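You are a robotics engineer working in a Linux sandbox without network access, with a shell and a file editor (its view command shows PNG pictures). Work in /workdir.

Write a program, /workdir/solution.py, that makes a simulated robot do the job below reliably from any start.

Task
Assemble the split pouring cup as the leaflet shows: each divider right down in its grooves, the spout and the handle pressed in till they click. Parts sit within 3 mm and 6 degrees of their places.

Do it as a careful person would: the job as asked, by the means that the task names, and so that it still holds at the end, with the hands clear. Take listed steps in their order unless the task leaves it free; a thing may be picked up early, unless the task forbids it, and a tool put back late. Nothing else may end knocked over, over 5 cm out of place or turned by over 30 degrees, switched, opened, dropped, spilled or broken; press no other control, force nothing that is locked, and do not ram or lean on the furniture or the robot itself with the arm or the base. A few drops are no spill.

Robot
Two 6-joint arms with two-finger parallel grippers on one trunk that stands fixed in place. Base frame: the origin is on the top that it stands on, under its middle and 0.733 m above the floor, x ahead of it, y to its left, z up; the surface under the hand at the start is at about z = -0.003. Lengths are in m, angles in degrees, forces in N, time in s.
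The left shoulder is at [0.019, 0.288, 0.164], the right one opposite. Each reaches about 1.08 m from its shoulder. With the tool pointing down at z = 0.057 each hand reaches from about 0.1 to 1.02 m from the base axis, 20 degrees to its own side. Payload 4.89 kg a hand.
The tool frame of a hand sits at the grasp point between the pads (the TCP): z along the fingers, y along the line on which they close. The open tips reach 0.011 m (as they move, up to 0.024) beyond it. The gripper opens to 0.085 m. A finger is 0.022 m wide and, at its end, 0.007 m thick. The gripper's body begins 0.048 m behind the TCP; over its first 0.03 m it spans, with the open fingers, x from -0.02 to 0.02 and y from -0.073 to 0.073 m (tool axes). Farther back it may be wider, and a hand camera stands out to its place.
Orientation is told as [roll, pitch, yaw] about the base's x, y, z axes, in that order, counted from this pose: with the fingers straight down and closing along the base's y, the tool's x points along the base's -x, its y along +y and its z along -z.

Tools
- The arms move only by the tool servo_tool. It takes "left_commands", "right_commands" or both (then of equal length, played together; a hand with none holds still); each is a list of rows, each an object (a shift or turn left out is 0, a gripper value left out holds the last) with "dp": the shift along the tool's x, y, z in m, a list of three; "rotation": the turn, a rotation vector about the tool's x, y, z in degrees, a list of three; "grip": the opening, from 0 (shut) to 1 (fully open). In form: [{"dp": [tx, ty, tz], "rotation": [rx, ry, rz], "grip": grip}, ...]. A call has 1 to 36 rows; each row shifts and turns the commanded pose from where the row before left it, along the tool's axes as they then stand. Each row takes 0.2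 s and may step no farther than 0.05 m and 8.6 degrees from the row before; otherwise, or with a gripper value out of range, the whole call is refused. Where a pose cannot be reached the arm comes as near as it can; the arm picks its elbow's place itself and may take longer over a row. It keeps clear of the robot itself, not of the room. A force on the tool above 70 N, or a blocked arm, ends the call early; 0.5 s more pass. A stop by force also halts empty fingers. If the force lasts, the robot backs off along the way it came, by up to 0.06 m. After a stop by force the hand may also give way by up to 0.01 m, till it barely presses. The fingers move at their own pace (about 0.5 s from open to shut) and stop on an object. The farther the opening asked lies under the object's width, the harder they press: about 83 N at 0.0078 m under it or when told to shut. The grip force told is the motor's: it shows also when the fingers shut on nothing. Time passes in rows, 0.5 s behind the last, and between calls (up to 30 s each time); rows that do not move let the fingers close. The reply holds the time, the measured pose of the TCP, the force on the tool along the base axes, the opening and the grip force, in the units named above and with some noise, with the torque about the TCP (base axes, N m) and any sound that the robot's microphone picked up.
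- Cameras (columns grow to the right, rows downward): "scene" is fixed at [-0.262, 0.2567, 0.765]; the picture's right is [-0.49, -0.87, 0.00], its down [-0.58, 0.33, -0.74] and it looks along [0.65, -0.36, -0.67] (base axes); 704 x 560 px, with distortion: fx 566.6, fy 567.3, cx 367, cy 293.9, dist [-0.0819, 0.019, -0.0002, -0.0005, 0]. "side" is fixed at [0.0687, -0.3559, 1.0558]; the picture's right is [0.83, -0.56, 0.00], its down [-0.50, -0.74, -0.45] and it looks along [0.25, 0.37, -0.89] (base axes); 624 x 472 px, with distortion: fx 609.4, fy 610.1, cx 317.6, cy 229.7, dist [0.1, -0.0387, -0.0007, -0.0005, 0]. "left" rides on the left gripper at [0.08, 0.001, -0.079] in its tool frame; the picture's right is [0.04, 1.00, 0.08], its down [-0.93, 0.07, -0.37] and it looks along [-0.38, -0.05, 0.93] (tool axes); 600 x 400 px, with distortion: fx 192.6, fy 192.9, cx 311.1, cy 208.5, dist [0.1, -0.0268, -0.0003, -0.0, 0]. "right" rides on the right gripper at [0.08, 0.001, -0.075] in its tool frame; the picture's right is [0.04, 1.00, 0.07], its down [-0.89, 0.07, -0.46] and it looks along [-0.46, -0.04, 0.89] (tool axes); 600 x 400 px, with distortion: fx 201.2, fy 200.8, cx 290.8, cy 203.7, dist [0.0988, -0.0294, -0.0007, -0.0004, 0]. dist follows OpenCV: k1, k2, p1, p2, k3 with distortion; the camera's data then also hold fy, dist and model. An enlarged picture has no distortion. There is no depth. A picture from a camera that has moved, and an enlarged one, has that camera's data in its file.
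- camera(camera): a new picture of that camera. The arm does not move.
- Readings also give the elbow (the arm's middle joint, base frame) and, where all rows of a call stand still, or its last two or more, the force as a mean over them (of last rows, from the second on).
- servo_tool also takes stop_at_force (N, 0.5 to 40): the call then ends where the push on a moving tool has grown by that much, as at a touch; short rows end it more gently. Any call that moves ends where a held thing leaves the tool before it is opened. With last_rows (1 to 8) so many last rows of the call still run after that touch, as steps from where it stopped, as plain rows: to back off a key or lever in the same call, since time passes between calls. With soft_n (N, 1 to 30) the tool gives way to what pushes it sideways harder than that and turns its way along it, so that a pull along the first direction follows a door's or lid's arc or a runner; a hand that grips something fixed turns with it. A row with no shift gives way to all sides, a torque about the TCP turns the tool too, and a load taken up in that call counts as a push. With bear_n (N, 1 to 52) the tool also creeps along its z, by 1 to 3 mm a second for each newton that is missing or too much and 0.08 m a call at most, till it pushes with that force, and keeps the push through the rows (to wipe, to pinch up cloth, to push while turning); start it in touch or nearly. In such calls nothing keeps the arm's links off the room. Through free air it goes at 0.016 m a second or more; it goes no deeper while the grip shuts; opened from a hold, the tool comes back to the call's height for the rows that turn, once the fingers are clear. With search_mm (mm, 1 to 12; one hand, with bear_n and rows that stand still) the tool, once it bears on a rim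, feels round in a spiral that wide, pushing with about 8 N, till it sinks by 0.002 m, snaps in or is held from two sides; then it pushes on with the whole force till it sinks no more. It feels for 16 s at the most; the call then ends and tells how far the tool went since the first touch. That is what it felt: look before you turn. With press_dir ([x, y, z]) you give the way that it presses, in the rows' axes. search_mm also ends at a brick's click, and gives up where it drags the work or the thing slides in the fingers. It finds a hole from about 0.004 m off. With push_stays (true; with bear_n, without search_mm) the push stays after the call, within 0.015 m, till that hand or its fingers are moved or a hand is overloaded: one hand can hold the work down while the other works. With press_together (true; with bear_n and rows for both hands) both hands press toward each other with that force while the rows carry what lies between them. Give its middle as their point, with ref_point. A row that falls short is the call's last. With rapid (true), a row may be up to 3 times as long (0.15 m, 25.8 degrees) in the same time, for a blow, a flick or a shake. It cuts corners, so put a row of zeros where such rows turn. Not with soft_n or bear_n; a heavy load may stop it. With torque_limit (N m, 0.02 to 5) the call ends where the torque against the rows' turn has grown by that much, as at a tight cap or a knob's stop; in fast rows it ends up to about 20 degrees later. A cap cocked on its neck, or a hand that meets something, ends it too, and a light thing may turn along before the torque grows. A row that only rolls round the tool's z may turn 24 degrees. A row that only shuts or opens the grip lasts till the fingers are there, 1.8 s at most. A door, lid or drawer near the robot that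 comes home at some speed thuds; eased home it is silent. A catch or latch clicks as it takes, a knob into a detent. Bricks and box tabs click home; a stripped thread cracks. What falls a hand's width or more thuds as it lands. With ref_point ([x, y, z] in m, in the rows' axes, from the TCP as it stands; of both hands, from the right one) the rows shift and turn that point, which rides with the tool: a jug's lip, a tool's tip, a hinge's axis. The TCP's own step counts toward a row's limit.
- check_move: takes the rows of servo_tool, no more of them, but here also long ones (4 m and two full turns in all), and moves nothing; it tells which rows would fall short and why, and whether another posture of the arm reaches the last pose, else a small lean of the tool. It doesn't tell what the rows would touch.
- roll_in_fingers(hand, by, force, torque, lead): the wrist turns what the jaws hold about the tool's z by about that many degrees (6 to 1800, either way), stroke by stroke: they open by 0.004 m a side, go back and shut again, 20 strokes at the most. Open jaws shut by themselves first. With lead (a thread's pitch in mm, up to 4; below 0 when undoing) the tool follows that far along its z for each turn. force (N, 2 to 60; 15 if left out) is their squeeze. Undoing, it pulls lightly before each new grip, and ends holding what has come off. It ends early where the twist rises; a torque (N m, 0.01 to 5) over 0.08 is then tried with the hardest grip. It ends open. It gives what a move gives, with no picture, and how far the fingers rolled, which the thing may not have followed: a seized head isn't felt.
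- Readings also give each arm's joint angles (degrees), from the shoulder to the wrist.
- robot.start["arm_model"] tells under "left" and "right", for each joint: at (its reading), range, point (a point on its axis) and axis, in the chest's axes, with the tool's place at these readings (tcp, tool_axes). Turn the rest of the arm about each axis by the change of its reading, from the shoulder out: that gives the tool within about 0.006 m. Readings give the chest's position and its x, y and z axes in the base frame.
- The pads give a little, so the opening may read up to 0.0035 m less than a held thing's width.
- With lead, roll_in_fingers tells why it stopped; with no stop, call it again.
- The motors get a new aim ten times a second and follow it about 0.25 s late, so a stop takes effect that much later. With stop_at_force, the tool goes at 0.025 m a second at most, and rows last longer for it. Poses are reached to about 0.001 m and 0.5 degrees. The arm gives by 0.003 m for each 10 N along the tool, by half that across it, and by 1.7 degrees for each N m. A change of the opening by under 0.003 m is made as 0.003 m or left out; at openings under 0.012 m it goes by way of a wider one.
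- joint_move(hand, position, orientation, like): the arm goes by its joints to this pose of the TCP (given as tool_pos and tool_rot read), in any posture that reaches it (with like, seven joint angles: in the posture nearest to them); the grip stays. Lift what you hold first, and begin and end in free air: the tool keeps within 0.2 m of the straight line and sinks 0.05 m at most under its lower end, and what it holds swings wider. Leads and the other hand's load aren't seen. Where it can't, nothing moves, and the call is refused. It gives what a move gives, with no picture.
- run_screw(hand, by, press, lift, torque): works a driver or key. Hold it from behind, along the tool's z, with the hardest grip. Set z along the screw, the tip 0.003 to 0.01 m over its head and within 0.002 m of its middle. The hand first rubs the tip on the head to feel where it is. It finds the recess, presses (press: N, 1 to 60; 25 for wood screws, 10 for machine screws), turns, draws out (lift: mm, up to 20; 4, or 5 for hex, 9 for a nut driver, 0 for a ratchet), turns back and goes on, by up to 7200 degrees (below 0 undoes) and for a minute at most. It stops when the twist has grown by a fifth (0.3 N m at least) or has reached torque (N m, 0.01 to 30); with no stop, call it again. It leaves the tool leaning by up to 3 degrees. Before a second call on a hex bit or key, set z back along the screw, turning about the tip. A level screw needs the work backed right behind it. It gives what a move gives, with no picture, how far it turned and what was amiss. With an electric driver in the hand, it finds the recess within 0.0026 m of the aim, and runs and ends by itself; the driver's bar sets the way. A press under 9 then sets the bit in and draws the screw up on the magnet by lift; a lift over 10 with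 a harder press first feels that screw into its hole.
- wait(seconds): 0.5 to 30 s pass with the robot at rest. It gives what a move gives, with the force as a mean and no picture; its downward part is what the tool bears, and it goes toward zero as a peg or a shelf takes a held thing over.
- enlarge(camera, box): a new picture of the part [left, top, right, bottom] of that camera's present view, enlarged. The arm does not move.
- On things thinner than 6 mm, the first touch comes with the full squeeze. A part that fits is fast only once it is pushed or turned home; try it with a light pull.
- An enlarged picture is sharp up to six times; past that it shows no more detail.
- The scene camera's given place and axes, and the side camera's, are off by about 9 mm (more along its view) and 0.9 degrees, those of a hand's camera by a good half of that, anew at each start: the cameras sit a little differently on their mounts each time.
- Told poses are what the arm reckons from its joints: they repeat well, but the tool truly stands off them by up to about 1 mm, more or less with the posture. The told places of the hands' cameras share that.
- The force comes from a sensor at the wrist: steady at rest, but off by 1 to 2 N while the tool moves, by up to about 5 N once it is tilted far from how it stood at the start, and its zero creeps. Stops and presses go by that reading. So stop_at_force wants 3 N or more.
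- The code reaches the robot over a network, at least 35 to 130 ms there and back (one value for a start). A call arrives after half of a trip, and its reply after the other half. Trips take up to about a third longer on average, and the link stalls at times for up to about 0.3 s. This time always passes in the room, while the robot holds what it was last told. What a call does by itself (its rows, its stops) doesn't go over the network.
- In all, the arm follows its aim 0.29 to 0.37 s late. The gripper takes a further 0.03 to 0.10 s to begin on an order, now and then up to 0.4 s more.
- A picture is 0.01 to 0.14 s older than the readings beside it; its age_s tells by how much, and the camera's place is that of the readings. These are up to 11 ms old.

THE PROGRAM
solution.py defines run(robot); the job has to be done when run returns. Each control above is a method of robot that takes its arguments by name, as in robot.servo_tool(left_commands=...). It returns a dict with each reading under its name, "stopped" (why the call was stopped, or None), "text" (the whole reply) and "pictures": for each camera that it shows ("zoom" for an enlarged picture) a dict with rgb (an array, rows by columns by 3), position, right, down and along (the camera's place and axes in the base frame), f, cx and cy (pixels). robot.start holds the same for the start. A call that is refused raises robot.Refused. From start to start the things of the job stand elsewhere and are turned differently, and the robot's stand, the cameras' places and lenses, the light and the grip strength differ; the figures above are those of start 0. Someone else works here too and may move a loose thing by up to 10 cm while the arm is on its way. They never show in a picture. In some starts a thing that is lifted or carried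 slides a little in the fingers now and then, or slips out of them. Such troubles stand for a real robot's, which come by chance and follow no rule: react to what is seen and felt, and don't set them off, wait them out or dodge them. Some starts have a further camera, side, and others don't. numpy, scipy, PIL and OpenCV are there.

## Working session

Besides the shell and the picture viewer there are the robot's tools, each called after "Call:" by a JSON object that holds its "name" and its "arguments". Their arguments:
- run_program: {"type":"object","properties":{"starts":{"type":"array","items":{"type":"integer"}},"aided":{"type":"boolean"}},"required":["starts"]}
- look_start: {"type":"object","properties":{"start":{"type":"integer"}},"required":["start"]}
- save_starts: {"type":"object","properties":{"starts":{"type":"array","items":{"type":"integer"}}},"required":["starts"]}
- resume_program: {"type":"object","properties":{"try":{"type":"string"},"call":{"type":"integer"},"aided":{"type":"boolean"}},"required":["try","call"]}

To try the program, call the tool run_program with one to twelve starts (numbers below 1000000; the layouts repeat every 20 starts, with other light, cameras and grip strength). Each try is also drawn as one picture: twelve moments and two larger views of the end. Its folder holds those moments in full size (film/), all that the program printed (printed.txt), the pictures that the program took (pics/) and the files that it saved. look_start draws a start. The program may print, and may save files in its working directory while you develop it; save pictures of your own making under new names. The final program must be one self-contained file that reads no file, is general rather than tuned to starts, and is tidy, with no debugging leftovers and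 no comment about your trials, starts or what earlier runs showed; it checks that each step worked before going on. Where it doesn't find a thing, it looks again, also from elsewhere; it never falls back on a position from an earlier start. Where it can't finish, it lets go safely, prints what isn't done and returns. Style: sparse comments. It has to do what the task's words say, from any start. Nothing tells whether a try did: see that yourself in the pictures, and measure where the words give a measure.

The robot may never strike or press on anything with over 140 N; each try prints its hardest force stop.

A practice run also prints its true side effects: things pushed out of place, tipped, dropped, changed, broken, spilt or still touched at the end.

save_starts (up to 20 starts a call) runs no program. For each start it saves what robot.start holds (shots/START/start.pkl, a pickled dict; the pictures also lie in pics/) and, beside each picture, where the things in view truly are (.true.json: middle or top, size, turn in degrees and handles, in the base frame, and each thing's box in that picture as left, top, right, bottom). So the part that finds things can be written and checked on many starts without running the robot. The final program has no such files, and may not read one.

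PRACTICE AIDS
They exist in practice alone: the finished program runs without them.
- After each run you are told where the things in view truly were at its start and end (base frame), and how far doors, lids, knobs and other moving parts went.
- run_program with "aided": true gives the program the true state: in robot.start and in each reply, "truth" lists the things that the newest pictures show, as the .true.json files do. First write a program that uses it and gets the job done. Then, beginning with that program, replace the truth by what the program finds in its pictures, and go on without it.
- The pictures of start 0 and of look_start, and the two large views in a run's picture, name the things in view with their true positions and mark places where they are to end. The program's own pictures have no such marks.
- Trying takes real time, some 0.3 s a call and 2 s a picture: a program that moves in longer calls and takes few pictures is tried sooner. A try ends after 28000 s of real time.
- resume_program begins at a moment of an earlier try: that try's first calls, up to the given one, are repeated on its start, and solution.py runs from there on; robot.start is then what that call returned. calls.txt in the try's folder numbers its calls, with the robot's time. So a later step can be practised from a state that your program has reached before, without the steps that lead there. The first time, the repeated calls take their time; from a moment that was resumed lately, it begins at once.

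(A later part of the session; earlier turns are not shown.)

Call:
{"name": "run_program", "arguments": {"starts": [132,133,134,135,136,137,138,139,140,141,142,145]}}

```text
start 132: the program ran to its end; ended at 585 s after 416 calls; force stops 0; side effects: none; picture: runs/029_start132/film.png
truly, at the start (base frame, m): wide divider middle [0.348, -0.245, 0.067], turned -94.0 degrees; medium divider middle [0.378, 0.162, 0.067], turned -94.0 degrees; medium divider middle [0.343, -0.312, 0.067], turned -94.0 degrees; narrow divider middle [0.353, -0.175, 0.067], turned -94.0 degrees; narrow divider middle [0.383, 0.23, 0.067], turned -94.0 degrees; cup spout middle [0.242, -0.204, 0.054], turned -134.0 degrees; cup handle middle [0.259, 0.216, 0.058], turned -169.0 degrees; split cup leaflet middle [0.608, -0.039, 0.132], turned -94.0 degrees; split pouring cup middle [0.366, -0.007, 0.055], turned 176.0 degrees; split cup work board middle [0.336, -0.004, 0.04], turned -94.0 degrees
truly, at the end (base frame, m): wide divider middle [0.366, -0.007, 0.067], turned -3.0 degrees; medium divider middle [0.349, -0.007, 0.067], turned 177.0 degrees; medium divider middle [0.383, -0.007, 0.067], turned -3.0 degrees; narrow divider middle [0.334, -0.005, 0.067], turned -3.0 degrees; narrow divider middle [0.399, -0.009, 0.067], turned 177.0 degrees; cup spout middle [0.363, -0.08, 0.09], turned 176.0 degrees; cup handle middle [0.37, 0.071, 0.069], turned 178.0 degrees
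The cup is assembled.

start 133: the program ran to its end; ended at 583 s after 410 calls; force stops 0; side effects: none; picture: runs/029_start133/film.png
truly, at the start (base frame, m): wide divider middle [0.377, -0.219, 0.061], turned -95.0 degrees; medium divider middle [0.413, 0.16, 0.061], turned -95.0 degrees; medium divider middle [0.37, -0.284, 0.061], turned -95.0 degrees; narrow divider middle [0.383, -0.155, 0.061], turned -95.0 degrees; narrow divider middle [0.419, 0.225, 0.061], turned -95.0 degrees; cup spout middle [0.278, -0.179, 0.05], turned -135.0 degrees; cup handle middle [0.302, 0.215, 0.053], turned -170.0 degrees; split cup leaflet middle [0.629, -0.019, 0.131], turned -95.0 degrees; split pouring cup middle [0.398, 0.004, 0.051], turned 175.0 degrees; split cup work board middle [0.37, 0.006, 0.037], turned -95.0 degrees
truly, at the end (base frame, m): wide divider middle [0.398, 0.004, 0.061], turned -5.0 degrees; medium divider middle [0.383, 0.005, 0.061], turned 175.0 degrees; medium divider middle [0.414, 0.003, 0.061], turned -5.0 degrees; narrow divider middle [0.429, 0.002, 0.061], turned -5.0 degrees; narrow divider middle [0.368, 0.006, 0.061], turned 175.0 degrees; cup spout middle [0.393, -0.065, 0.083], turned 176.0 degrees; cup handle middle [0.404, 0.077, 0.063], turned 176.0 degrees
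The cup is assembled.

start 134: the program ran to its end; ended at 559 s after 409 calls; force stops 0; side effects: none; picture: runs/029_start134/film.png
truly, at the start (base frame, m): wide divider middle [0.394, -0.228, 0.056], turned -85.0 degrees; medium divider middle [0.358, 0.151, 0.056], turned -85.0 degrees; medium divider middle [0.4, -0.293, 0.056], turned -85.0 degrees; narrow divider middle [0.388, -0.164, 0.056], turned -85.0 degrees; narrow divider middle [0.352, 0.216, 0.056], turned -85.0 degrees; cup spout middle [0.282, -0.2, 0.045], turned 55.0 degrees; cup handle middle [0.239, 0.185, 0.048], turned -160.0 degrees; split cup leaflet middle [0.604, 0.017, 0.126], turned -85.0 degrees; split pouring cup middle [0.373, -0.005, 0.046], turned -175.0 degrees; split cup work board middle [0.345, -0.008, 0.032], turned -85.0 degrees
truly, at the end (base frame, m): wide divider middle [0.373, -0.005, 0.056], turned 1.0 degrees; medium divider middle [0.389, -0.005, 0.056], turned -179.0 degrees; medium divider middle [0.357, -0.006, 0.056], turned 1.0 degrees; narrow divider middle [0.342, -0.006, 0.056], turned 1.0 degrees; narrow divider middle [0.403, -0.006, 0.056], turned -179.0 degrees; cup spout middle [0.375, -0.075, 0.078], turned -180.0 degrees; cup handle middle [0.371, 0.068, 0.058], turned -178.0 degrees
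The cup is assembled.

start 135: the program ran to its end; ended at 755 s after 529 calls; force stops 0; side effects: none; picture: runs/029_start135/film.png
truly, at the start (base frame, m): wide divider middle [0.25, -0.151, 0.056], turned -104.0 degrees; medium divider middle [0.343, 0.235, 0.056], turned -104.0 degrees; medium divider middle [0.235, -0.216, 0.056], turned -104.0 degrees; narrow divider middle [0.266, -0.085, 0.056], turned -104.0 degrees; narrow divider middle [0.359, 0.301, 0.056], turned -104.0 degrees; cup spout middle [0.154, -0.095, 0.044], turned -144.0 degrees; cup handle middle [0.237, 0.308, 0.048], turned -179.0 degrees; split cup leaflet middle [0.53, 0.022, 0.123], turned -104.0 degrees; split pouring cup middle [0.305, 0.076, 0.045], turned 166.0 degrees; split cup work board middle [0.277, 0.083, 0.03], turned -104.0 degrees
truly, at the end (base frame, m): wide divider middle [0.305, 0.076, 0.056], turned 167.0 degrees; medium divider middle [0.289, 0.079, 0.056], turned 167.0 degrees; medium divider middle [0.321, 0.073, 0.056], turned 167.0 degrees; narrow divider middle [0.336, 0.069, 0.056], turned 167.0 degrees; narrow divider middle [0.274, 0.084, 0.056], turned -13.0 degrees; cup spout middle [0.289, 0.006, 0.079], turned 167.0 degrees; cup handle middle [0.322, 0.151, 0.058], turned 167.0 degrees
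narrow divider: stopped in row 10 (left hand): the held thing left the tool; the commanded pose is now the measured one
The cup is assembled.

start 136: the program ran to its end; ended at 830 s after 579 calls; force stops 0; side effects: none; picture: runs/029_start136/film.png
truly, at the start (base frame, m): wide divider middle [0.415, -0.218, 0.059], turned -82.0 degrees; medium divider middle [0.365, 0.159, 0.059], turned -82.0 degrees; medium divider middle [0.424, -0.283, 0.059], turned -82.0 degrees; narrow divider middle [0.407, -0.154, 0.059], turned -82.0 degrees; narrow divider middle [0.357, 0.223, 0.059], turned -82.0 degrees; cup spout middle [0.31, -0.202, 0.047], turned -122.0 degrees; cup handle middle [0.245, 0.187, 0.051], turned -157.0 degrees; split cup leaflet middle [0.621, 0.023, 0.129], turned -82.0 degrees; split pouring cup middle [0.386, 0.003, 0.048], turned -172.0 degrees; split cup work board middle [0.358, 0.0, 0.034], turned -82.0 degrees
truly, at the end (base frame, m): wide divider middle [0.387, 0.004, 0.059], turned -171.0 degrees; medium divider middle [0.371, 0.001, 0.059], turned -171.0 degrees; medium divider middle [0.402, 0.006, 0.059], turned 9.0 degrees; narrow divider middle [0.416, 0.007, 0.059], turned -171.0 degrees; narrow divider middle [0.356, -0.001, 0.059], turned -171.0 degrees; cup spout middle [0.397, -0.065, 0.081], turned -171.0 degrees; cup handle middle [0.375, 0.075, 0.061], turned -171.0 degrees
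wide divider: stopped in row 12 (right hand): the held thing left the tool; the commanded pose is now the measured one
narrow divider: stopped in row 5 (right hand): the held thing left the tool; the commanded pose is now the measured one
The cup is assembled.

start 137: the program ran to its end; ended at 587 s after 417 calls; force stops 0; side effects: none; picture: runs/029_start137/film.png
truly, at the start (base frame, m): wide divider middle [0.355, -0.181, 0.064], turned -99.0 degrees; medium divider middle [0.416, 0.22, 0.064], turned -99.0 degrees; medium divider middle [0.345, -0.25, 0.064], turned -99.0 degrees; narrow divider middle [0.366, -0.113, 0.064], turned -99.0 degrees; narrow divider middle [0.426, 0.288, 0.064], turned -99.0 degrees; cup spout middle [0.253, -0.133, 0.051], turned -139.0 degrees; cup handle middle [0.301, 0.285, 0.055], turned -174.0 degrees; split cup leaflet middle [0.63, 0.004, 0.129], turned -99.0 degrees; split pouring cup middle [0.391, 0.055, 0.052], turned 171.0 degrees
truly, at the end (base frame, m): wide divider middle [0.392, 0.054, 0.064], turned -7.0 degrees; medium divider middle [0.375, 0.057, 0.064], turned 173.0 degrees; medium divider middle [0.408, 0.052, 0.064], turned -7.0 degrees; narrow divider middle [0.359, 0.059, 0.064], turned -7.0 degrees; narrow divider middle [0.424, 0.05, 0.064], turned 173.0 degrees; cup spout middle [0.383, -0.018, 0.087], turned 172.0 degrees; cup handle middle [0.401, 0.132, 0.066], turned 173.0 degrees
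The cup is assembled.

start 138: the program ran to its end; ended at 729 s after 514 calls; force stops 0; side effects: none; picture: runs/029_start138/film.png
truly, at the start (base frame, m): wide divider middle [0.275, -0.186, 0.058], turned -104.0 degrees; medium divider middle [0.37, 0.195, 0.058], turned -104.0 degrees; medium divider middle [0.259, -0.251, 0.058], turned -104.0 degrees; narrow divider middle [0.291, -0.121, 0.058], turned -104.0 degrees; narrow divider middle [0.386, 0.26, 0.058], turned -104.0 degrees; cup spout middle [0.175, -0.12, 0.046], turned 36.0 degrees; cup handle middle [0.265, 0.268, 0.05], turned -179.0 degrees; split cup leaflet middle [0.555, -0.018, 0.126], turned -104.0 degrees
truly, at the end (base frame, m): wide divider middle [0.331, 0.036, 0.058], turned 166.0 degrees; medium divider middle [0.316, 0.04, 0.058], turned 166.0 degrees; medium divider middle [0.347, 0.033, 0.058], turned 166.0 degrees; narrow divider middle [0.361, 0.029, 0.058], turned 166.0 degrees; narrow divider middle [0.3, 0.045, 0.058], turned -14.0 degrees; cup spout middle [0.315, -0.032, 0.08], turned 169.0 degrees; cup handle middle [0.349, 0.111, 0.06], turned 166.0 degrees
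narrow divider: stopped in row 9 (left hand): the held thing left the tool; the commanded pose is now the measured one
The cup is assembled.

start 139: the program ran to its end; ended at 584 s after 428 calls; force stops 0; side effects: none; picture: runs/029_start139/film.png
truly, at the start (base frame, m): wide divider middle [0.281, -0.176, 0.063], turned -104.0 degrees; medium divider middle [0.376, 0.212, 0.063], turned -104.0 degrees; medium divider middle [0.264, -0.242, 0.063], turned -104.0 degrees; narrow divider middle [0.297, -0.11, 0.063], turned -104.0 degrees; narrow divider middle [0.393, 0.278, 0.063], turned -104.0 degrees; cup spout middle [0.184, -0.119, 0.05], turned -144.0 degrees; cup handle middle [0.27, 0.286, 0.054], turned -179.0 degrees; split cup leaflet middle [0.571, -0.02, 0.129], turned -104.0 degrees; split pouring cup middle [0.337, 0.052, 0.051], turned 166.0 degrees; split cup work board middle [0.308, 0.059, 0.037], turned -104.0 degrees
truly, at the end (base frame, m): wide divider middle [0.337, 0.051, 0.063], turned 168.0 degrees; medium divider middle [0.321, 0.054, 0.063], turned 168.0 degrees; medium divider middle [0.353, 0.048, 0.063], turned 168.0 degrees; narrow divider middle [0.369, 0.044, 0.063], turned 168.0 degrees; narrow divider middle [0.306, 0.058, 0.063], turned 168.0 degrees; cup spout middle [0.322, -0.019, 0.086], turned 168.0 degrees; cup handle middle [0.354, 0.127, 0.065], turned 169.0 degrees
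The cup is assembled.

start 140: the program ran to its end; ended at 581 s after 407 calls; force stops 0; side effects: none; picture: runs/029_start140/film.png
truly, at the start (base frame, m): wide divider middle [0.382, -0.267, 0.06], turned -75.0 degrees; medium divider middle [0.285, 0.105, 0.06], turned -75.0 degrees; medium divider middle [0.398, -0.331, 0.06], turned -75.0 degrees; narrow divider middle [0.365, -0.204, 0.06], turned -75.0 degrees; narrow divider middle [0.268, 0.169, 0.06], turned -75.0 degrees; cup spout middle [0.274, -0.264, 0.048], turned -115.0 degrees; cup handle middle [0.16, 0.119, 0.052], turned -150.0 degrees; split cup leaflet middle [0.549, 0.01, 0.129], turned -75.0 degrees; split pouring cup middle [0.325, -0.048, 0.049], turned -165.0 degrees; split cup work board middle [0.297, -0.055, 0.035], turned -75.0 degrees
truly, at the end (base frame, m): wide divider middle [0.326, -0.048, 0.06], turned 16.0 degrees; medium divider middle [0.31, -0.052, 0.06], turned 16.0 degrees; medium divider middle [0.341, -0.043, 0.06], turned 16.0 degrees; narrow divider middle [0.296, -0.056, 0.06], turned 16.0 degrees; narrow divider middle [0.355, -0.039, 0.06], turned 16.0 degrees; cup spout middle [0.344, -0.115, 0.082], turned -166.0 degrees; cup handle middle [0.305, 0.023, 0.062], turned -164.0 degrees
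The cup is assembled.

start 141: the program ran to its end; ended at 580 s after 402 calls; force stops 0; side effects: none; picture: runs/029_start141/film.png
truly, at the start (base frame, m): wide divider middle [0.405, -0.253, 0.059], turned -84.0 degrees; medium divider middle [0.36, 0.148, 0.059], turned -84.0 degrees; medium divider middle [0.412, -0.322, 0.059], turned -84.0 degrees; narrow divider middle [0.397, -0.185, 0.059], turned -84.0 degrees; narrow divider middle [0.352, 0.216, 0.059], turned -84.0 degrees; cup spout middle [0.293, -0.234, 0.047], turned -124.0 degrees; cup handle middle [0.233, 0.181, 0.051], turned -159.0 degrees; split cup leaflet middle [0.623, -0.004, 0.125], turned -84.0 degrees; split pouring cup middle [0.378, -0.017, 0.048], turned -174.0 degrees
truly, at the end (base frame, m): wide divider middle [0.379, -0.016, 0.059], turned 3.0 degrees; medium divider middle [0.396, -0.016, 0.059], turned -177.0 degrees; medium divider middle [0.363, -0.018, 0.059], turned 3.0 degrees; narrow divider middle [0.347, -0.018, 0.059], turned 3.0 degrees; narrow divider middle [0.412, -0.016, 0.059], turned -177.0 degrees; cup spout middle [0.382, -0.09, 0.082], turned -178.0 degrees; cup handle middle [0.375, 0.061, 0.061], turned -177.0 degrees
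The cup is assembled.

start 142: the program ran to its end; ended at 579 s after 415 calls; force stops 0; side effects: none; picture: runs/029_start142/film.png
truly, at the start (base frame, m): wide divider middle [0.333, -0.195, 0.059], turned -94.0 degrees; medium divider middle [0.361, 0.211, 0.059], turned -94.0 degrees; medium divider middle [0.328, -0.264, 0.059], turned -94.0 degrees; narrow divider middle [0.338, -0.126, 0.059], turned -94.0 degrees; narrow divider middle [0.366, 0.28, 0.059], turned -94.0 degrees; cup spout middle [0.226, -0.155, 0.047], turned -134.0 degrees; cup handle middle [0.241, 0.267, 0.051], turned -169.0 degrees; split cup leaflet middle [0.592, 0.013, 0.125], turned -94.0 degrees; split pouring cup middle [0.35, 0.044, 0.048], turned 176.0 degrees
truly, at the end (base frame, m): wide divider middle [0.35, 0.043, 0.059], turned -3.0 degrees; medium divider middle [0.334, 0.045, 0.059], turned 177.0 degrees; medium divider middle [0.367, 0.043, 0.059], turned -3.0 degrees; narrow divider middle [0.317, 0.045, 0.059], turned -3.0 degrees; narrow divider middle [0.383, 0.041, 0.059], turned 177.0 degrees; cup spout middle [0.347, -0.03, 0.083], turned 177.0 degrees; cup handle middle [0.354, 0.122, 0.061], turned 178.0 degrees
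The cup is assembled.

start 145: the program ran to its end; ended at 630 s after 438 calls; force stops 0; side effects: none; picture: runs/029_start145/film.png
truly, at the start (base frame, m): wide divider middle [0.278, -0.19, 0.055], turned -104.0 degrees; medium divider middle [0.373, 0.191, 0.055], turned -104.0 degrees; medium divider middle [0.262, -0.255, 0.055], turned -104.0 degrees; narrow divider middle [0.294, -0.124, 0.055], turned -104.0 degrees; narrow divider middle [0.389, 0.256, 0.055], turned -104.0 degrees; cup spout middle [0.184, -0.134, 0.043], turned -144.0 degrees; cup handle middle [0.268, 0.264, 0.047], turned -179.0 degrees; split cup leaflet middle [0.558, -0.021, 0.123], turned -104.0 degrees; split pouring cup middle [0.334, 0.034, 0.044], turned 166.0 degrees; split cup work board middle [0.306, 0.041, 0.03], turned -104.0 degrees
truly, at the end (base frame, m): wide divider middle [0.335, 0.034, 0.055], turned 169.0 degrees; medium divider middle [0.319, 0.037, 0.055], turned 169.0 degrees; medium divider middle [0.35, 0.031, 0.055], turned 169.0 degrees; narrow divider middle [0.303, 0.04, 0.055], turned 169.0 degrees; narrow divider middle [0.365, 0.028, 0.055], turned 169.0 degrees; cup spout middle [0.321, -0.035, 0.078], turned 169.0 degrees; cup handle middle [0.349, 0.109, 0.057], turned 169.0 degrees
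The cup is assembled.
```

```bash
cd /workdir && python3 mkfinal.py && wc -l solution.py && grep -n -i -E "log\(|open\(|imwrite|pickle|truth|debug|DEV|\.save|start [0-9]|trial" solution.py | head -30; python3 -c "import ast;ast.parse(open('/workdir/solution.py').read());print('ok')"
```

```text
1753 lines; long: []
1753 solution.py
427:    flat = cv2.remap(np.log(view.rgb.min(2) + 30), pixels, None, cv2.INTER_LINEAR, borderMode=cv2.BORDER_REPLICATE)
482:            trial = frame @ pose(x[:3], x[3:] * axes)
483:            return np.concatenate([soften(m.gaps(trial, scale), reach / 5) for m in matches] + [0.05 * x])
560:            tint = ramp(np.log(value + 0.05), 0.15, -1) * ramp(saturation, 0.4, 0.15)
ok
```

```bash
cd /workdir && sed -n 1,420p solution.py
```

```text
"""Assembles the split pouring cup.

Lengths are in mm and angles in degrees. A pose is a 4 x 4 matrix, in the base frame unless named otherwise.
"""
import copy
import itertools
from collections import namedtuple
from functools import cached_property, lru_cache

import cv2
import numpy as np
from numpy.linalg import inv, norm
from scipy.ndimage import distance_transform_edt, grey_erosion, label, map_coordinates
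from scipy.optimize import least_squares, minimize
from scipy.spatial import ConvexHull
from scipy.spatial.transform import Rotation

X, Y, Z = np.eye(3)
DOWN = np.diag([-1.0, 1.0, -1.0, 1.0])


class Trouble(Exception):
    """A step didn't work; it may be tried again."""


class CupMoved(Trouble):
    pass


class Lost(Exception):
    """The job can't go on."""


Find = namedtuple("Find", "frame floor views")
Hold = namedtuple("Hold", "kind held")
Grasp = namedtuple("Grasp", "hand grip tool")


def cheapest(options):
    return sorted(options, key=lambda option: option[0])


# ---------------------------------------------------------------- poses

def pose(at=(0, 0, 0), turn=(0, 0, 0)):
    result = np.eye(4)
    result[:3, :3] = cv2.Rodrigues(np.radians(np.asarray(turn, float)))[0]
    result[:3, 3] = at
    return result


def place(frame, points):
    return np.asarray(points, float) @ frame[:3, :3].T + frame[:3, 3]


def from_axes(at, y, z):
    result = pose(at)
    result[:3, :3] = np.stack([np.cross(y, z), y, z], 1)
    return result


def height(frame):
    return frame[2, 3]


def no_lower_than(level, points):
    return np.maximum(points, (-np.inf, -np.inf, level))


def tilt(frame):
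    return angle_between(frame[:3, 2], Z)


def turn_of(frame):
    return Rotation.from_matrix(frame[:3, :3]).as_rotvec(degrees=True)


def unit(vectors):
    return vectors / np.maximum(norm(vectors, axis=-1, keepdims=True), 1e-9)


def heading(vector):
    return np.degrees(np.arctan2(vector[1], vector[0]))


def toward(yaw):
    yaw = np.radians(yaw)
    return np.stack([np.cos(yaw), np.sin(yaw), 0 * yaw], -1)


def angle_between(a, b):
    return np.degrees(np.arccos(np.clip(unit(a) @ unit(b), -1, 1)))


def wrap(angle):
    return (angle + 180) % 360 - 180


def tool_pose(at, yaw, pitch=0):
    return pose(at, yaw * Z) @ pose(turn=pitch * Y) @ DOWN


# ---------------------------------------------------------------- shapes
# A shape is a list of convex pieces at nominal size; the kit's scale is measured on the cup.
# The cup's frame lies in the middle of its rim, with y toward the handle's socket.

RIM_OUT, RIM_IN, CUP_HEIGHT, CUP_DEPTH = 50.25, 47.45, 76.0, 72.2
SOCKET_DROP, SOCKET_END, SOCKET_HOLE, SOCKET_WALL, SPOUT_SOCKET, HANDLE_SOCKET = 3.6, 66.0, 58.0, 4.05, 12.35, 10.4
GROOVE_PITCH, TAB_TOP, PEG_LENGTH, BOARD_THICKNESS, STAND_HEIGHT = 15.7, 90.3, 19.0, 15.0, 28.0


def lattice(*axes):
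    return np.stack(np.meshgrid(*axes, indexing="ij"), -1).astype(float)


def box(xs, ys, zs):
    return lattice(xs, ys, zs).reshape(-1, 3)


def loft(*levels):
    """The hull of centred rectangles, each given as (half length, half width, height)."""
    return np.vstack([box((-x, x), (-y, y), z) for x, y, z in levels])


def rounded_box(xs, ys, zs, cut=1.65):
    spans = np.array([xs, ys, zs], float)
    return np.vstack([box(*(spans + np.outer(1 - axis, (cut, -cut)))) for axis in (X, Y, Z)])


def placed(frame, shape):
    return [place(frame, piece) for piece in shape]


def filled(shape, spacing):
    """Points all through the shape."""
    points = []
    for piece in shape:
        grid = box(*(np.linspace(a, b, int((b - a) / spacing) + 2) for a, b in zip(piece.min(0), piece.max(0))))
        faces = ConvexHull(piece).equations
        points += [piece, grid[(grid @ faces[:, :3].T + faces[:, 3]).max(1) < 0.1]]
    return np.vstack(points)


def cup_edges():
    """Points on the outline of the cup's bright top faces, and the way into the face from each."""
    ring = toward(np.arange(0, 360, 3.0))
    free = ring[np.abs(ring[:, 0]) > 0.28]
    points, inward = [RIM_OUT * free, RIM_IN * ring], [-free, ring]
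    for side, half in ((-1, SPOUT_SOCKET), (1, HANDLE_SOCKET)):
        hole = half - SOCKET_WALL
        across, outside, inside = np.linspace(-0.85, 0.85, 8), np.linspace(53, 65, 10), np.linspace(55.4, 60.3, 8)
        for xs, ys, way in ((half * across, SOCKET_END, -Y), (half, outside, -X), (-half, outside, X),
                            (hole * across, 54.3, -Y), (hole * across, 61.5, Y),
                            (hole, inside, X), (-hole, inside, -X)):
            points.append(box(xs, side * ys, -SOCKET_DROP))
            inward.append(np.tile(way * (1, side, 1), (len(points[-1]), 1)))
    return np.vstack(points), np.vstack(inward)


CUP_POINTS, CUP_INWARD = cup_edges()
CUP_SHAPE = [np.vstack([RIM_OUT * toward(np.arange(0, 360, 15)) - drop * Z for drop in (0, CUP_HEIGHT)]),
             box((-SPOUT_SOCKET, SPOUT_SOCKET), (-SOCKET_END, SOCKET_END), (-28, -SOCKET_DROP))]


def cup_solid():
    """Points all through the cup's wall and sockets."""
    points = filled(CUP_SHAPE, 2)
    return points[norm(points[:, :2], axis=1) > RIM_IN - 1]


CUP_SOLID = cup_solid()
CUP_BLOCKS = filled([place(pose(turn=yaw * Z), box((52, 70), (-13, 13), (0, 20))) for yaw in range(0, 360, 90)], 2)


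def tip_reach(opening):
    """How far the finger tips stand beyond the TCP."""
    return np.interp(opening, (0, 15, 38, 50, 65, 75, 85), (24, 24, 23, 21.5, 18.3, 15.2, 11))


def gripper_shape(opening):
    gap, tip = opening / 2, tip_reach(opening)
    pad = box((-11, 11), (gap, gap + 7.5), (tip - 38, tip))
    back = box((-7.5, 7.5), (gap + 7, gap + 14), (tip - 38, tip - 7))
    knuckle = np.vstack([box((-14, 14), (gap, gap + 17), tip - 38), box((-20, 20), (gap, gap + 36), tip - 54)])
    link = np.vstack([box((-20, 20), (gap, gap + 36), tip - 54), box((-20, 20), (gap / 2, 52 + gap / 2), -60)])
    body, camera = box((-38, 38), (-45, 45), (-290, -60)), box((38, 108), (-30, 30), (-110, -70))
    return [piece * (1, side, 1) for side in (-1, 1) for piece in (pad, back, knuckle, link)] + [body, camera]


@lru_cache
def gripper_points(*openings):
    shapes = [gripper_shape(opening) for opening in openings]
    return np.vstack([filled(shape[:-2], 7) for shape in shapes] + [filled(shapes[0][-2:], 18)])


def clashes(points, width, opening, margin):
    """How many of these points, in the tool's frame, the gripper meets as it closes from opening to width."""
    met = np.zeros(len(points), bool)
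    for shut, wide in zip(gripper_shape(width + 2 * margin + 1), gripper_shape(opening)):
        swept = np.vstack([shut, wide])
        met |= ((points > swept.min(0) - margin) & (points < swept.max(0) + margin)).all(1)
    return met.sum()


# ---------------------------------------------------------------- the kit

Colour = namedtuple("Colour", "hues channels vivid")
YELLOW, BLUE = Colour((24, 90), "gb", (0.34, 0.6)), Colour((200, 270), "br", (0.25, 0.25))
RED, GREEN = Colour((-50, 28), "rg", (0.44, 0.55)), Colour((110, 199), "gr", (0.25, 0.25))

# A place to pinch a part: the fingers close along across, come along way, and reach past the point by a depth.
Pinch = namedtuple("Pinch", "point across way width depths leans cost", defaults=[0])


class Grip:
    """One way to hold a part, as the tool's pose in the part's frame."""

    def __init__(self, pinch, scale, depth, lean, roll):
        self.width = scale * pinch.width
        self.opening = min(self.width + (8 if self.width < 3 else 12), 85)
        self.cost = pinch.cost + 4 * (pinch.depths[0] - depth) + 15 * abs(lean) / max(*np.abs(pinch.leans), 1)
        frame = from_axes(scale * np.array(pinch.point), pinch.across, pinch.way)
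        self.tool = frame @ pose(turn=lean * Y) @ pose((depth - tip_reach(self.width)) * Z, roll * Z)


def grips_at(pinches, scale):
    return [Grip(pinch, scale, *way)
            for pinch in pinches for way in itertools.product(pinch.depths, pinch.leans, (0, 180))]


def lowest_point(tool, opening):
    return place(tool, np.vstack(gripper_shape(opening)))[:, 2].min()


def tips_over(spot, yaw, pitch, opening):
    return tool_pose(spot + 8 * Z, yaw, pitch) @ pose(-tip_reach(opening) * Z)


class Kind:
    """A kind of part. It goes in along its -z, held by one of its grips; spare grips only serve to pick it up."""

    def __init__(self, name, scale, shape, colour, pinches, spare_pinches, depth, crown):
        self.name, self.colour, self.vivid = name, colour, colour and colour.vivid[0]
        self.is_divider = "divider" in name
        self.depth, self.crown = scale * depth, scale * np.array(crown)
        self.shape = [scale * piece for piece in shape]
        self.corners, self.points = np.vstack(self.shape), filled(self.shape, 4)
        self.middle = (self.corners.min(0) + self.corners.max(0)) / 2
        self.grips = [grip for grip in grips_at(pinches, scale)
                      if lowest_point(grip.tool, grip.width) > self.depth - 45]
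        self.spare_grips = [grip for grip in grips_at(spare_pinches, scale)
                            if not clashes(place(inv(grip.tool), self.points), grip.width, grip.opening, 0.5)]

    def nudge(self, x):
        return pose(self.middle + x[:3], x[3:]) @ pose(-self.middle)


def tab_pinches(depths, leans, cost=0):
    return [Pinch((0, 0, 85), X, side * Y, 29.6, depths, leans, cost) for side in (-1, 1)]


def divider(name, scale, width, colour):
    half = width / 2
    shape = [loft((half - 3, 0.5, 0), (half, 1.2, 3.3), (half, 1.2, CUP_DEPTH)),
             loft((15.1, 1.2, CUP_DEPTH - 1), (13.2, 1.2, TAB_TOP - 2.8), (10.8, 1.2, TAB_TOP))]
    wide, slight = (-50, -25, 0, 25, 50), (-20, 0, 20)
    pinches = [Pinch((0, 0, 83), Y, -Z, 2.4, (8.5, 0), (-15, 0, 15))]
    spares = [Pinch((0, 0, 6), Y, Z, 2.4, (12,), wide)] + tab_pinches((12, 7, 4), slight, 30)
    for side in (-1, 1):
        pinches += [Pinch((side * (half - 6), 0, z), side * Y, -Z, 2.4, (8,), leans, cost)
                    for z, leans, cost in ((66, (0, 25, 50), 40), (52, (45, 65), 60))]
        spares += [Pinch((side * (half - 6), 0, z), Y, -side * X, 2.4, (12,), wide) for z in (10, 30, 50)]
        spares += [Pinch((x * end, 0, CUP_DEPTH / 2), Z, side * Y, CUP_DEPTH, (16, 11, 6), slight)
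                   for x in (29, 38) for end in (-1, 1) if x < half]
        spares += [Pinch((0, 0, z), X, side * Y, width, (16, 11, 6), slight) for z in (14, 36, 58) if width < 72]
        spares += [Pinch((0, side * 8, 83), X, -Z, 29.4, (7,), (0,), 60)]
    return Kind(f"{name} divider", scale, shape, colour, pinches, spares, CUP_DEPTH, (0, 0, TAB_TOP))


def peg(half):
    return loft((1.5, half - 1.3, -PEG_LENGTH), (2.8, half, 2.5 - PEG_LENGTH), (2.8, half, 1))


def spout(scale):
    rear, knee, nose = (-7, 18.95, 17), (11.45, 18.95, 17), (32.1, 7.6, 7.5)
    floor = np.vstack([box(x, (-y, y), (0, 3.65)) for x, y, _ in (rear, knee, nose)])
    walls = [np.vstack([box(x, (side * y, side * (y - 2.8)), (1, z)) for x, y, z in ends])
             for side in (-1, 1) for ends in ((rear, knee), (knee, nose))]
    pinches = [Pinch((2, 0, 10.5), Y, -Z, 37.9, (6,), leans, cost)
               for leans, cost in (((-15, 0, 15), 0), ((30, 45), 40))]
    pinches += [Pinch((-1, side * 17.55, 12), Y, -Z, 2.8, (4,), (-15, 0, 15), 60) for side in (-1, 1)]
    spares = [Pinch((0, 0, -14), across, Z, width, (5, 2), range(-90, 91, 15))
              for across, width in ((X, 5.6), (Y, 15.1))]
    return Kind("spout", scale, [peg(7.55), floor] + walls, GREEN, pinches, spares, PEG_LENGTH, (2, 0, 3.65))


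def handle(scale):
    shape = [peg(5.75), rounded_box((-5.35, 39.6), (-7.45, 7.45), (0, 12)),
             rounded_box((28.6, 39.6), (-7.45, 7.45), (-54.85, 12))]
    pinches = [Pinch((10, 0, 6.5), Y, -Z, 14.9, (4.5,), (-15, 0, 15))]
    spares = [Pinch((34.1, 0, z), across, Z, width, (5, 2), range(-135, 136, 15))
              for across, width in ((X, 11), (Y, 14.9)) for z in (-30, -46)]
    return Kind("handle", scale, shape, None, pinches, spares, PEG_LENGTH, (2, 0, 12))


SOCKET_PINCH = Pinch((0, SOCKET_END - 3, -10), X, -Z, 2 * HANDLE_SOCKET, (6,), (0,))


def leaflet_steps(scale):
    """The parts in the leaflet's order, each with its seat in the cup's frame."""
    steps = []
    for kind, grooves in ((divider("wide", scale, 94.3, YELLOW), (0,)),
                          (divider("medium", scale, 87.4, BLUE), (-1, 1)),
                          (divider("narrow", scale, 67.4, RED), (-2, 2))):
        steps += [(kind, pose(scale * (groove * GROOVE_PITCH * X - CUP_DEPTH * Z), 90 * Z)) for groove in grooves]
    return steps + [(kind, pose(scale * (side * SOCKET_HOLE * Y - SOCKET_DROP * Z), side * 90 * Z))
                    for kind, side in ((spout(scale), -1), (handle(scale), 1))]


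# ---------------------------------------------------------------- pictures

def camera_pose(picture):
    frame = pose(1000 * np.asarray(picture["position"]))
    axes = np.stack([picture["right"], picture["down"], picture["along"]], 1)
    frame[:3, :3] = Rotation.from_matrix(axes).as_matrix()
    return frame


def sample(image, pixels):
    return map_coordinates(image, [pixels[..., 1], pixels[..., 0]], order=1, cval=np.nan)


class View:
    """An enlarged picture of a hand camera."""

    def __init__(self, picture, hand):
        self.hand = hand
        self.told = camera_pose(picture)
        self.f = picture["f"]
        self.centre = np.array([picture["cx"], picture["cy"]]) - 0.5
        self.rgb = cv2.GaussianBlur(np.asarray(picture["rgb"], np.float32), (0, 0), 0.8)
        self.size = np.array(self.rgb.shape[1::-1])
        self.grey = self.rgb.mean(2)
        self.hidden = np.zeros_like(self.grey)
        self.tints = {}

    @cached_property
    def balanced(self):
        """The colours, with the grey board at (1, 1, 1)."""
        return (self.rgb / self.hand.white).astype(np.float32)

    @cached_property
    def hsv(self):
        return cv2.split(cv2.cvtColor(self.balanced, cv2.COLOR_RGB2HSV))

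    @property
    def pose(self):
        return pose(self.hand.offset) @ self.told @ self.hand.camera_error

    def project(self, points):
        local = place(inv(self.pose), points)
        return self.f * local[..., :2] / np.maximum(local[..., 2:], 5) + self.centre

    def colours(self, pixels):
        return np.stack([sample(self.rgb[..., i], pixels) for i in range(3)], -1)

    def pixel_size(self, points):
        return place(inv(self.pose), points)[..., 2] / self.f

    def hiding(self, pieces, margin=5):
        """The same view, with what these pieces may cover marked as hidden."""
        view = copy.copy(self)
        view.hidden = np.maximum(self.hidden, cover(self, pieces, margin))
        return view


def peaks(scores, steps):
    """For each row: where it peaks, to a fraction of a step, and how high (0 if it has no peak)."""
    scores = np.nan_to_num(scores)
    rows, best = np.arange(len(scores)), scores[:, 1:-1].argmax(1) + 1
    before, top, after = (scores[rows, best + i] for i in (-1, 0, 1))
    fraction = np.clip((after - before) / np.maximum(2 * top - before - after, 1e-9) / 2, -0.5, 0.5)
    return steps[best] + fraction * (steps[1] - steps[0]), np.where(top >= np.maximum(before, after), top, 0)


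class Edges:
    """Points of a model, matched with the edges that one view shows for them."""

    def __init__(self, view, points, pixels, normals, found):
        self.view, self.sought = view, len(found)
        self.points, self.pixels, self.normals = points[found], pixels[found], normals[found]

    def gaps(self, frame, scale=1.0):
        points = place(frame, scale * self.points)
        return ((self.view.project(points) - self.pixels) * self.normals).sum(1) * self.view.pixel_size(points)

    def share(self, frame, scale=1.0, within=0.6):
        """The share of the sought points that lie on an edge."""
        return (np.abs(self.gaps(frame, scale)) < within).sum() / max(self.sought, 40)


def soften(gaps, width):
    """Residuals whose squares add up to a loss that shrugs off outliers."""
    return np.sign(gaps) * width * np.sqrt(np.log1p((gaps / width) ** 2))


def draw(image, pixel_sets):
    for pixels in pixel_sets:
        corners = np.clip(8 * pixels, -30000, 30000).astype(np.int32)
        cv2.fillConvexPoly(image, cv2.convexHull(corners), 1, shift=3)
    return image


def cover(view, pieces, margin):
    mask = draw(np.zeros(view.grey.shape, np.uint8), [view.project(piece) for piece in pieces])
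    return cv2.dilate(mask, np.ones((2 * margin + 1,) * 2, np.uint8)).astype(np.float32)


# ---------------------------------------------------------------- seeing the cup
```

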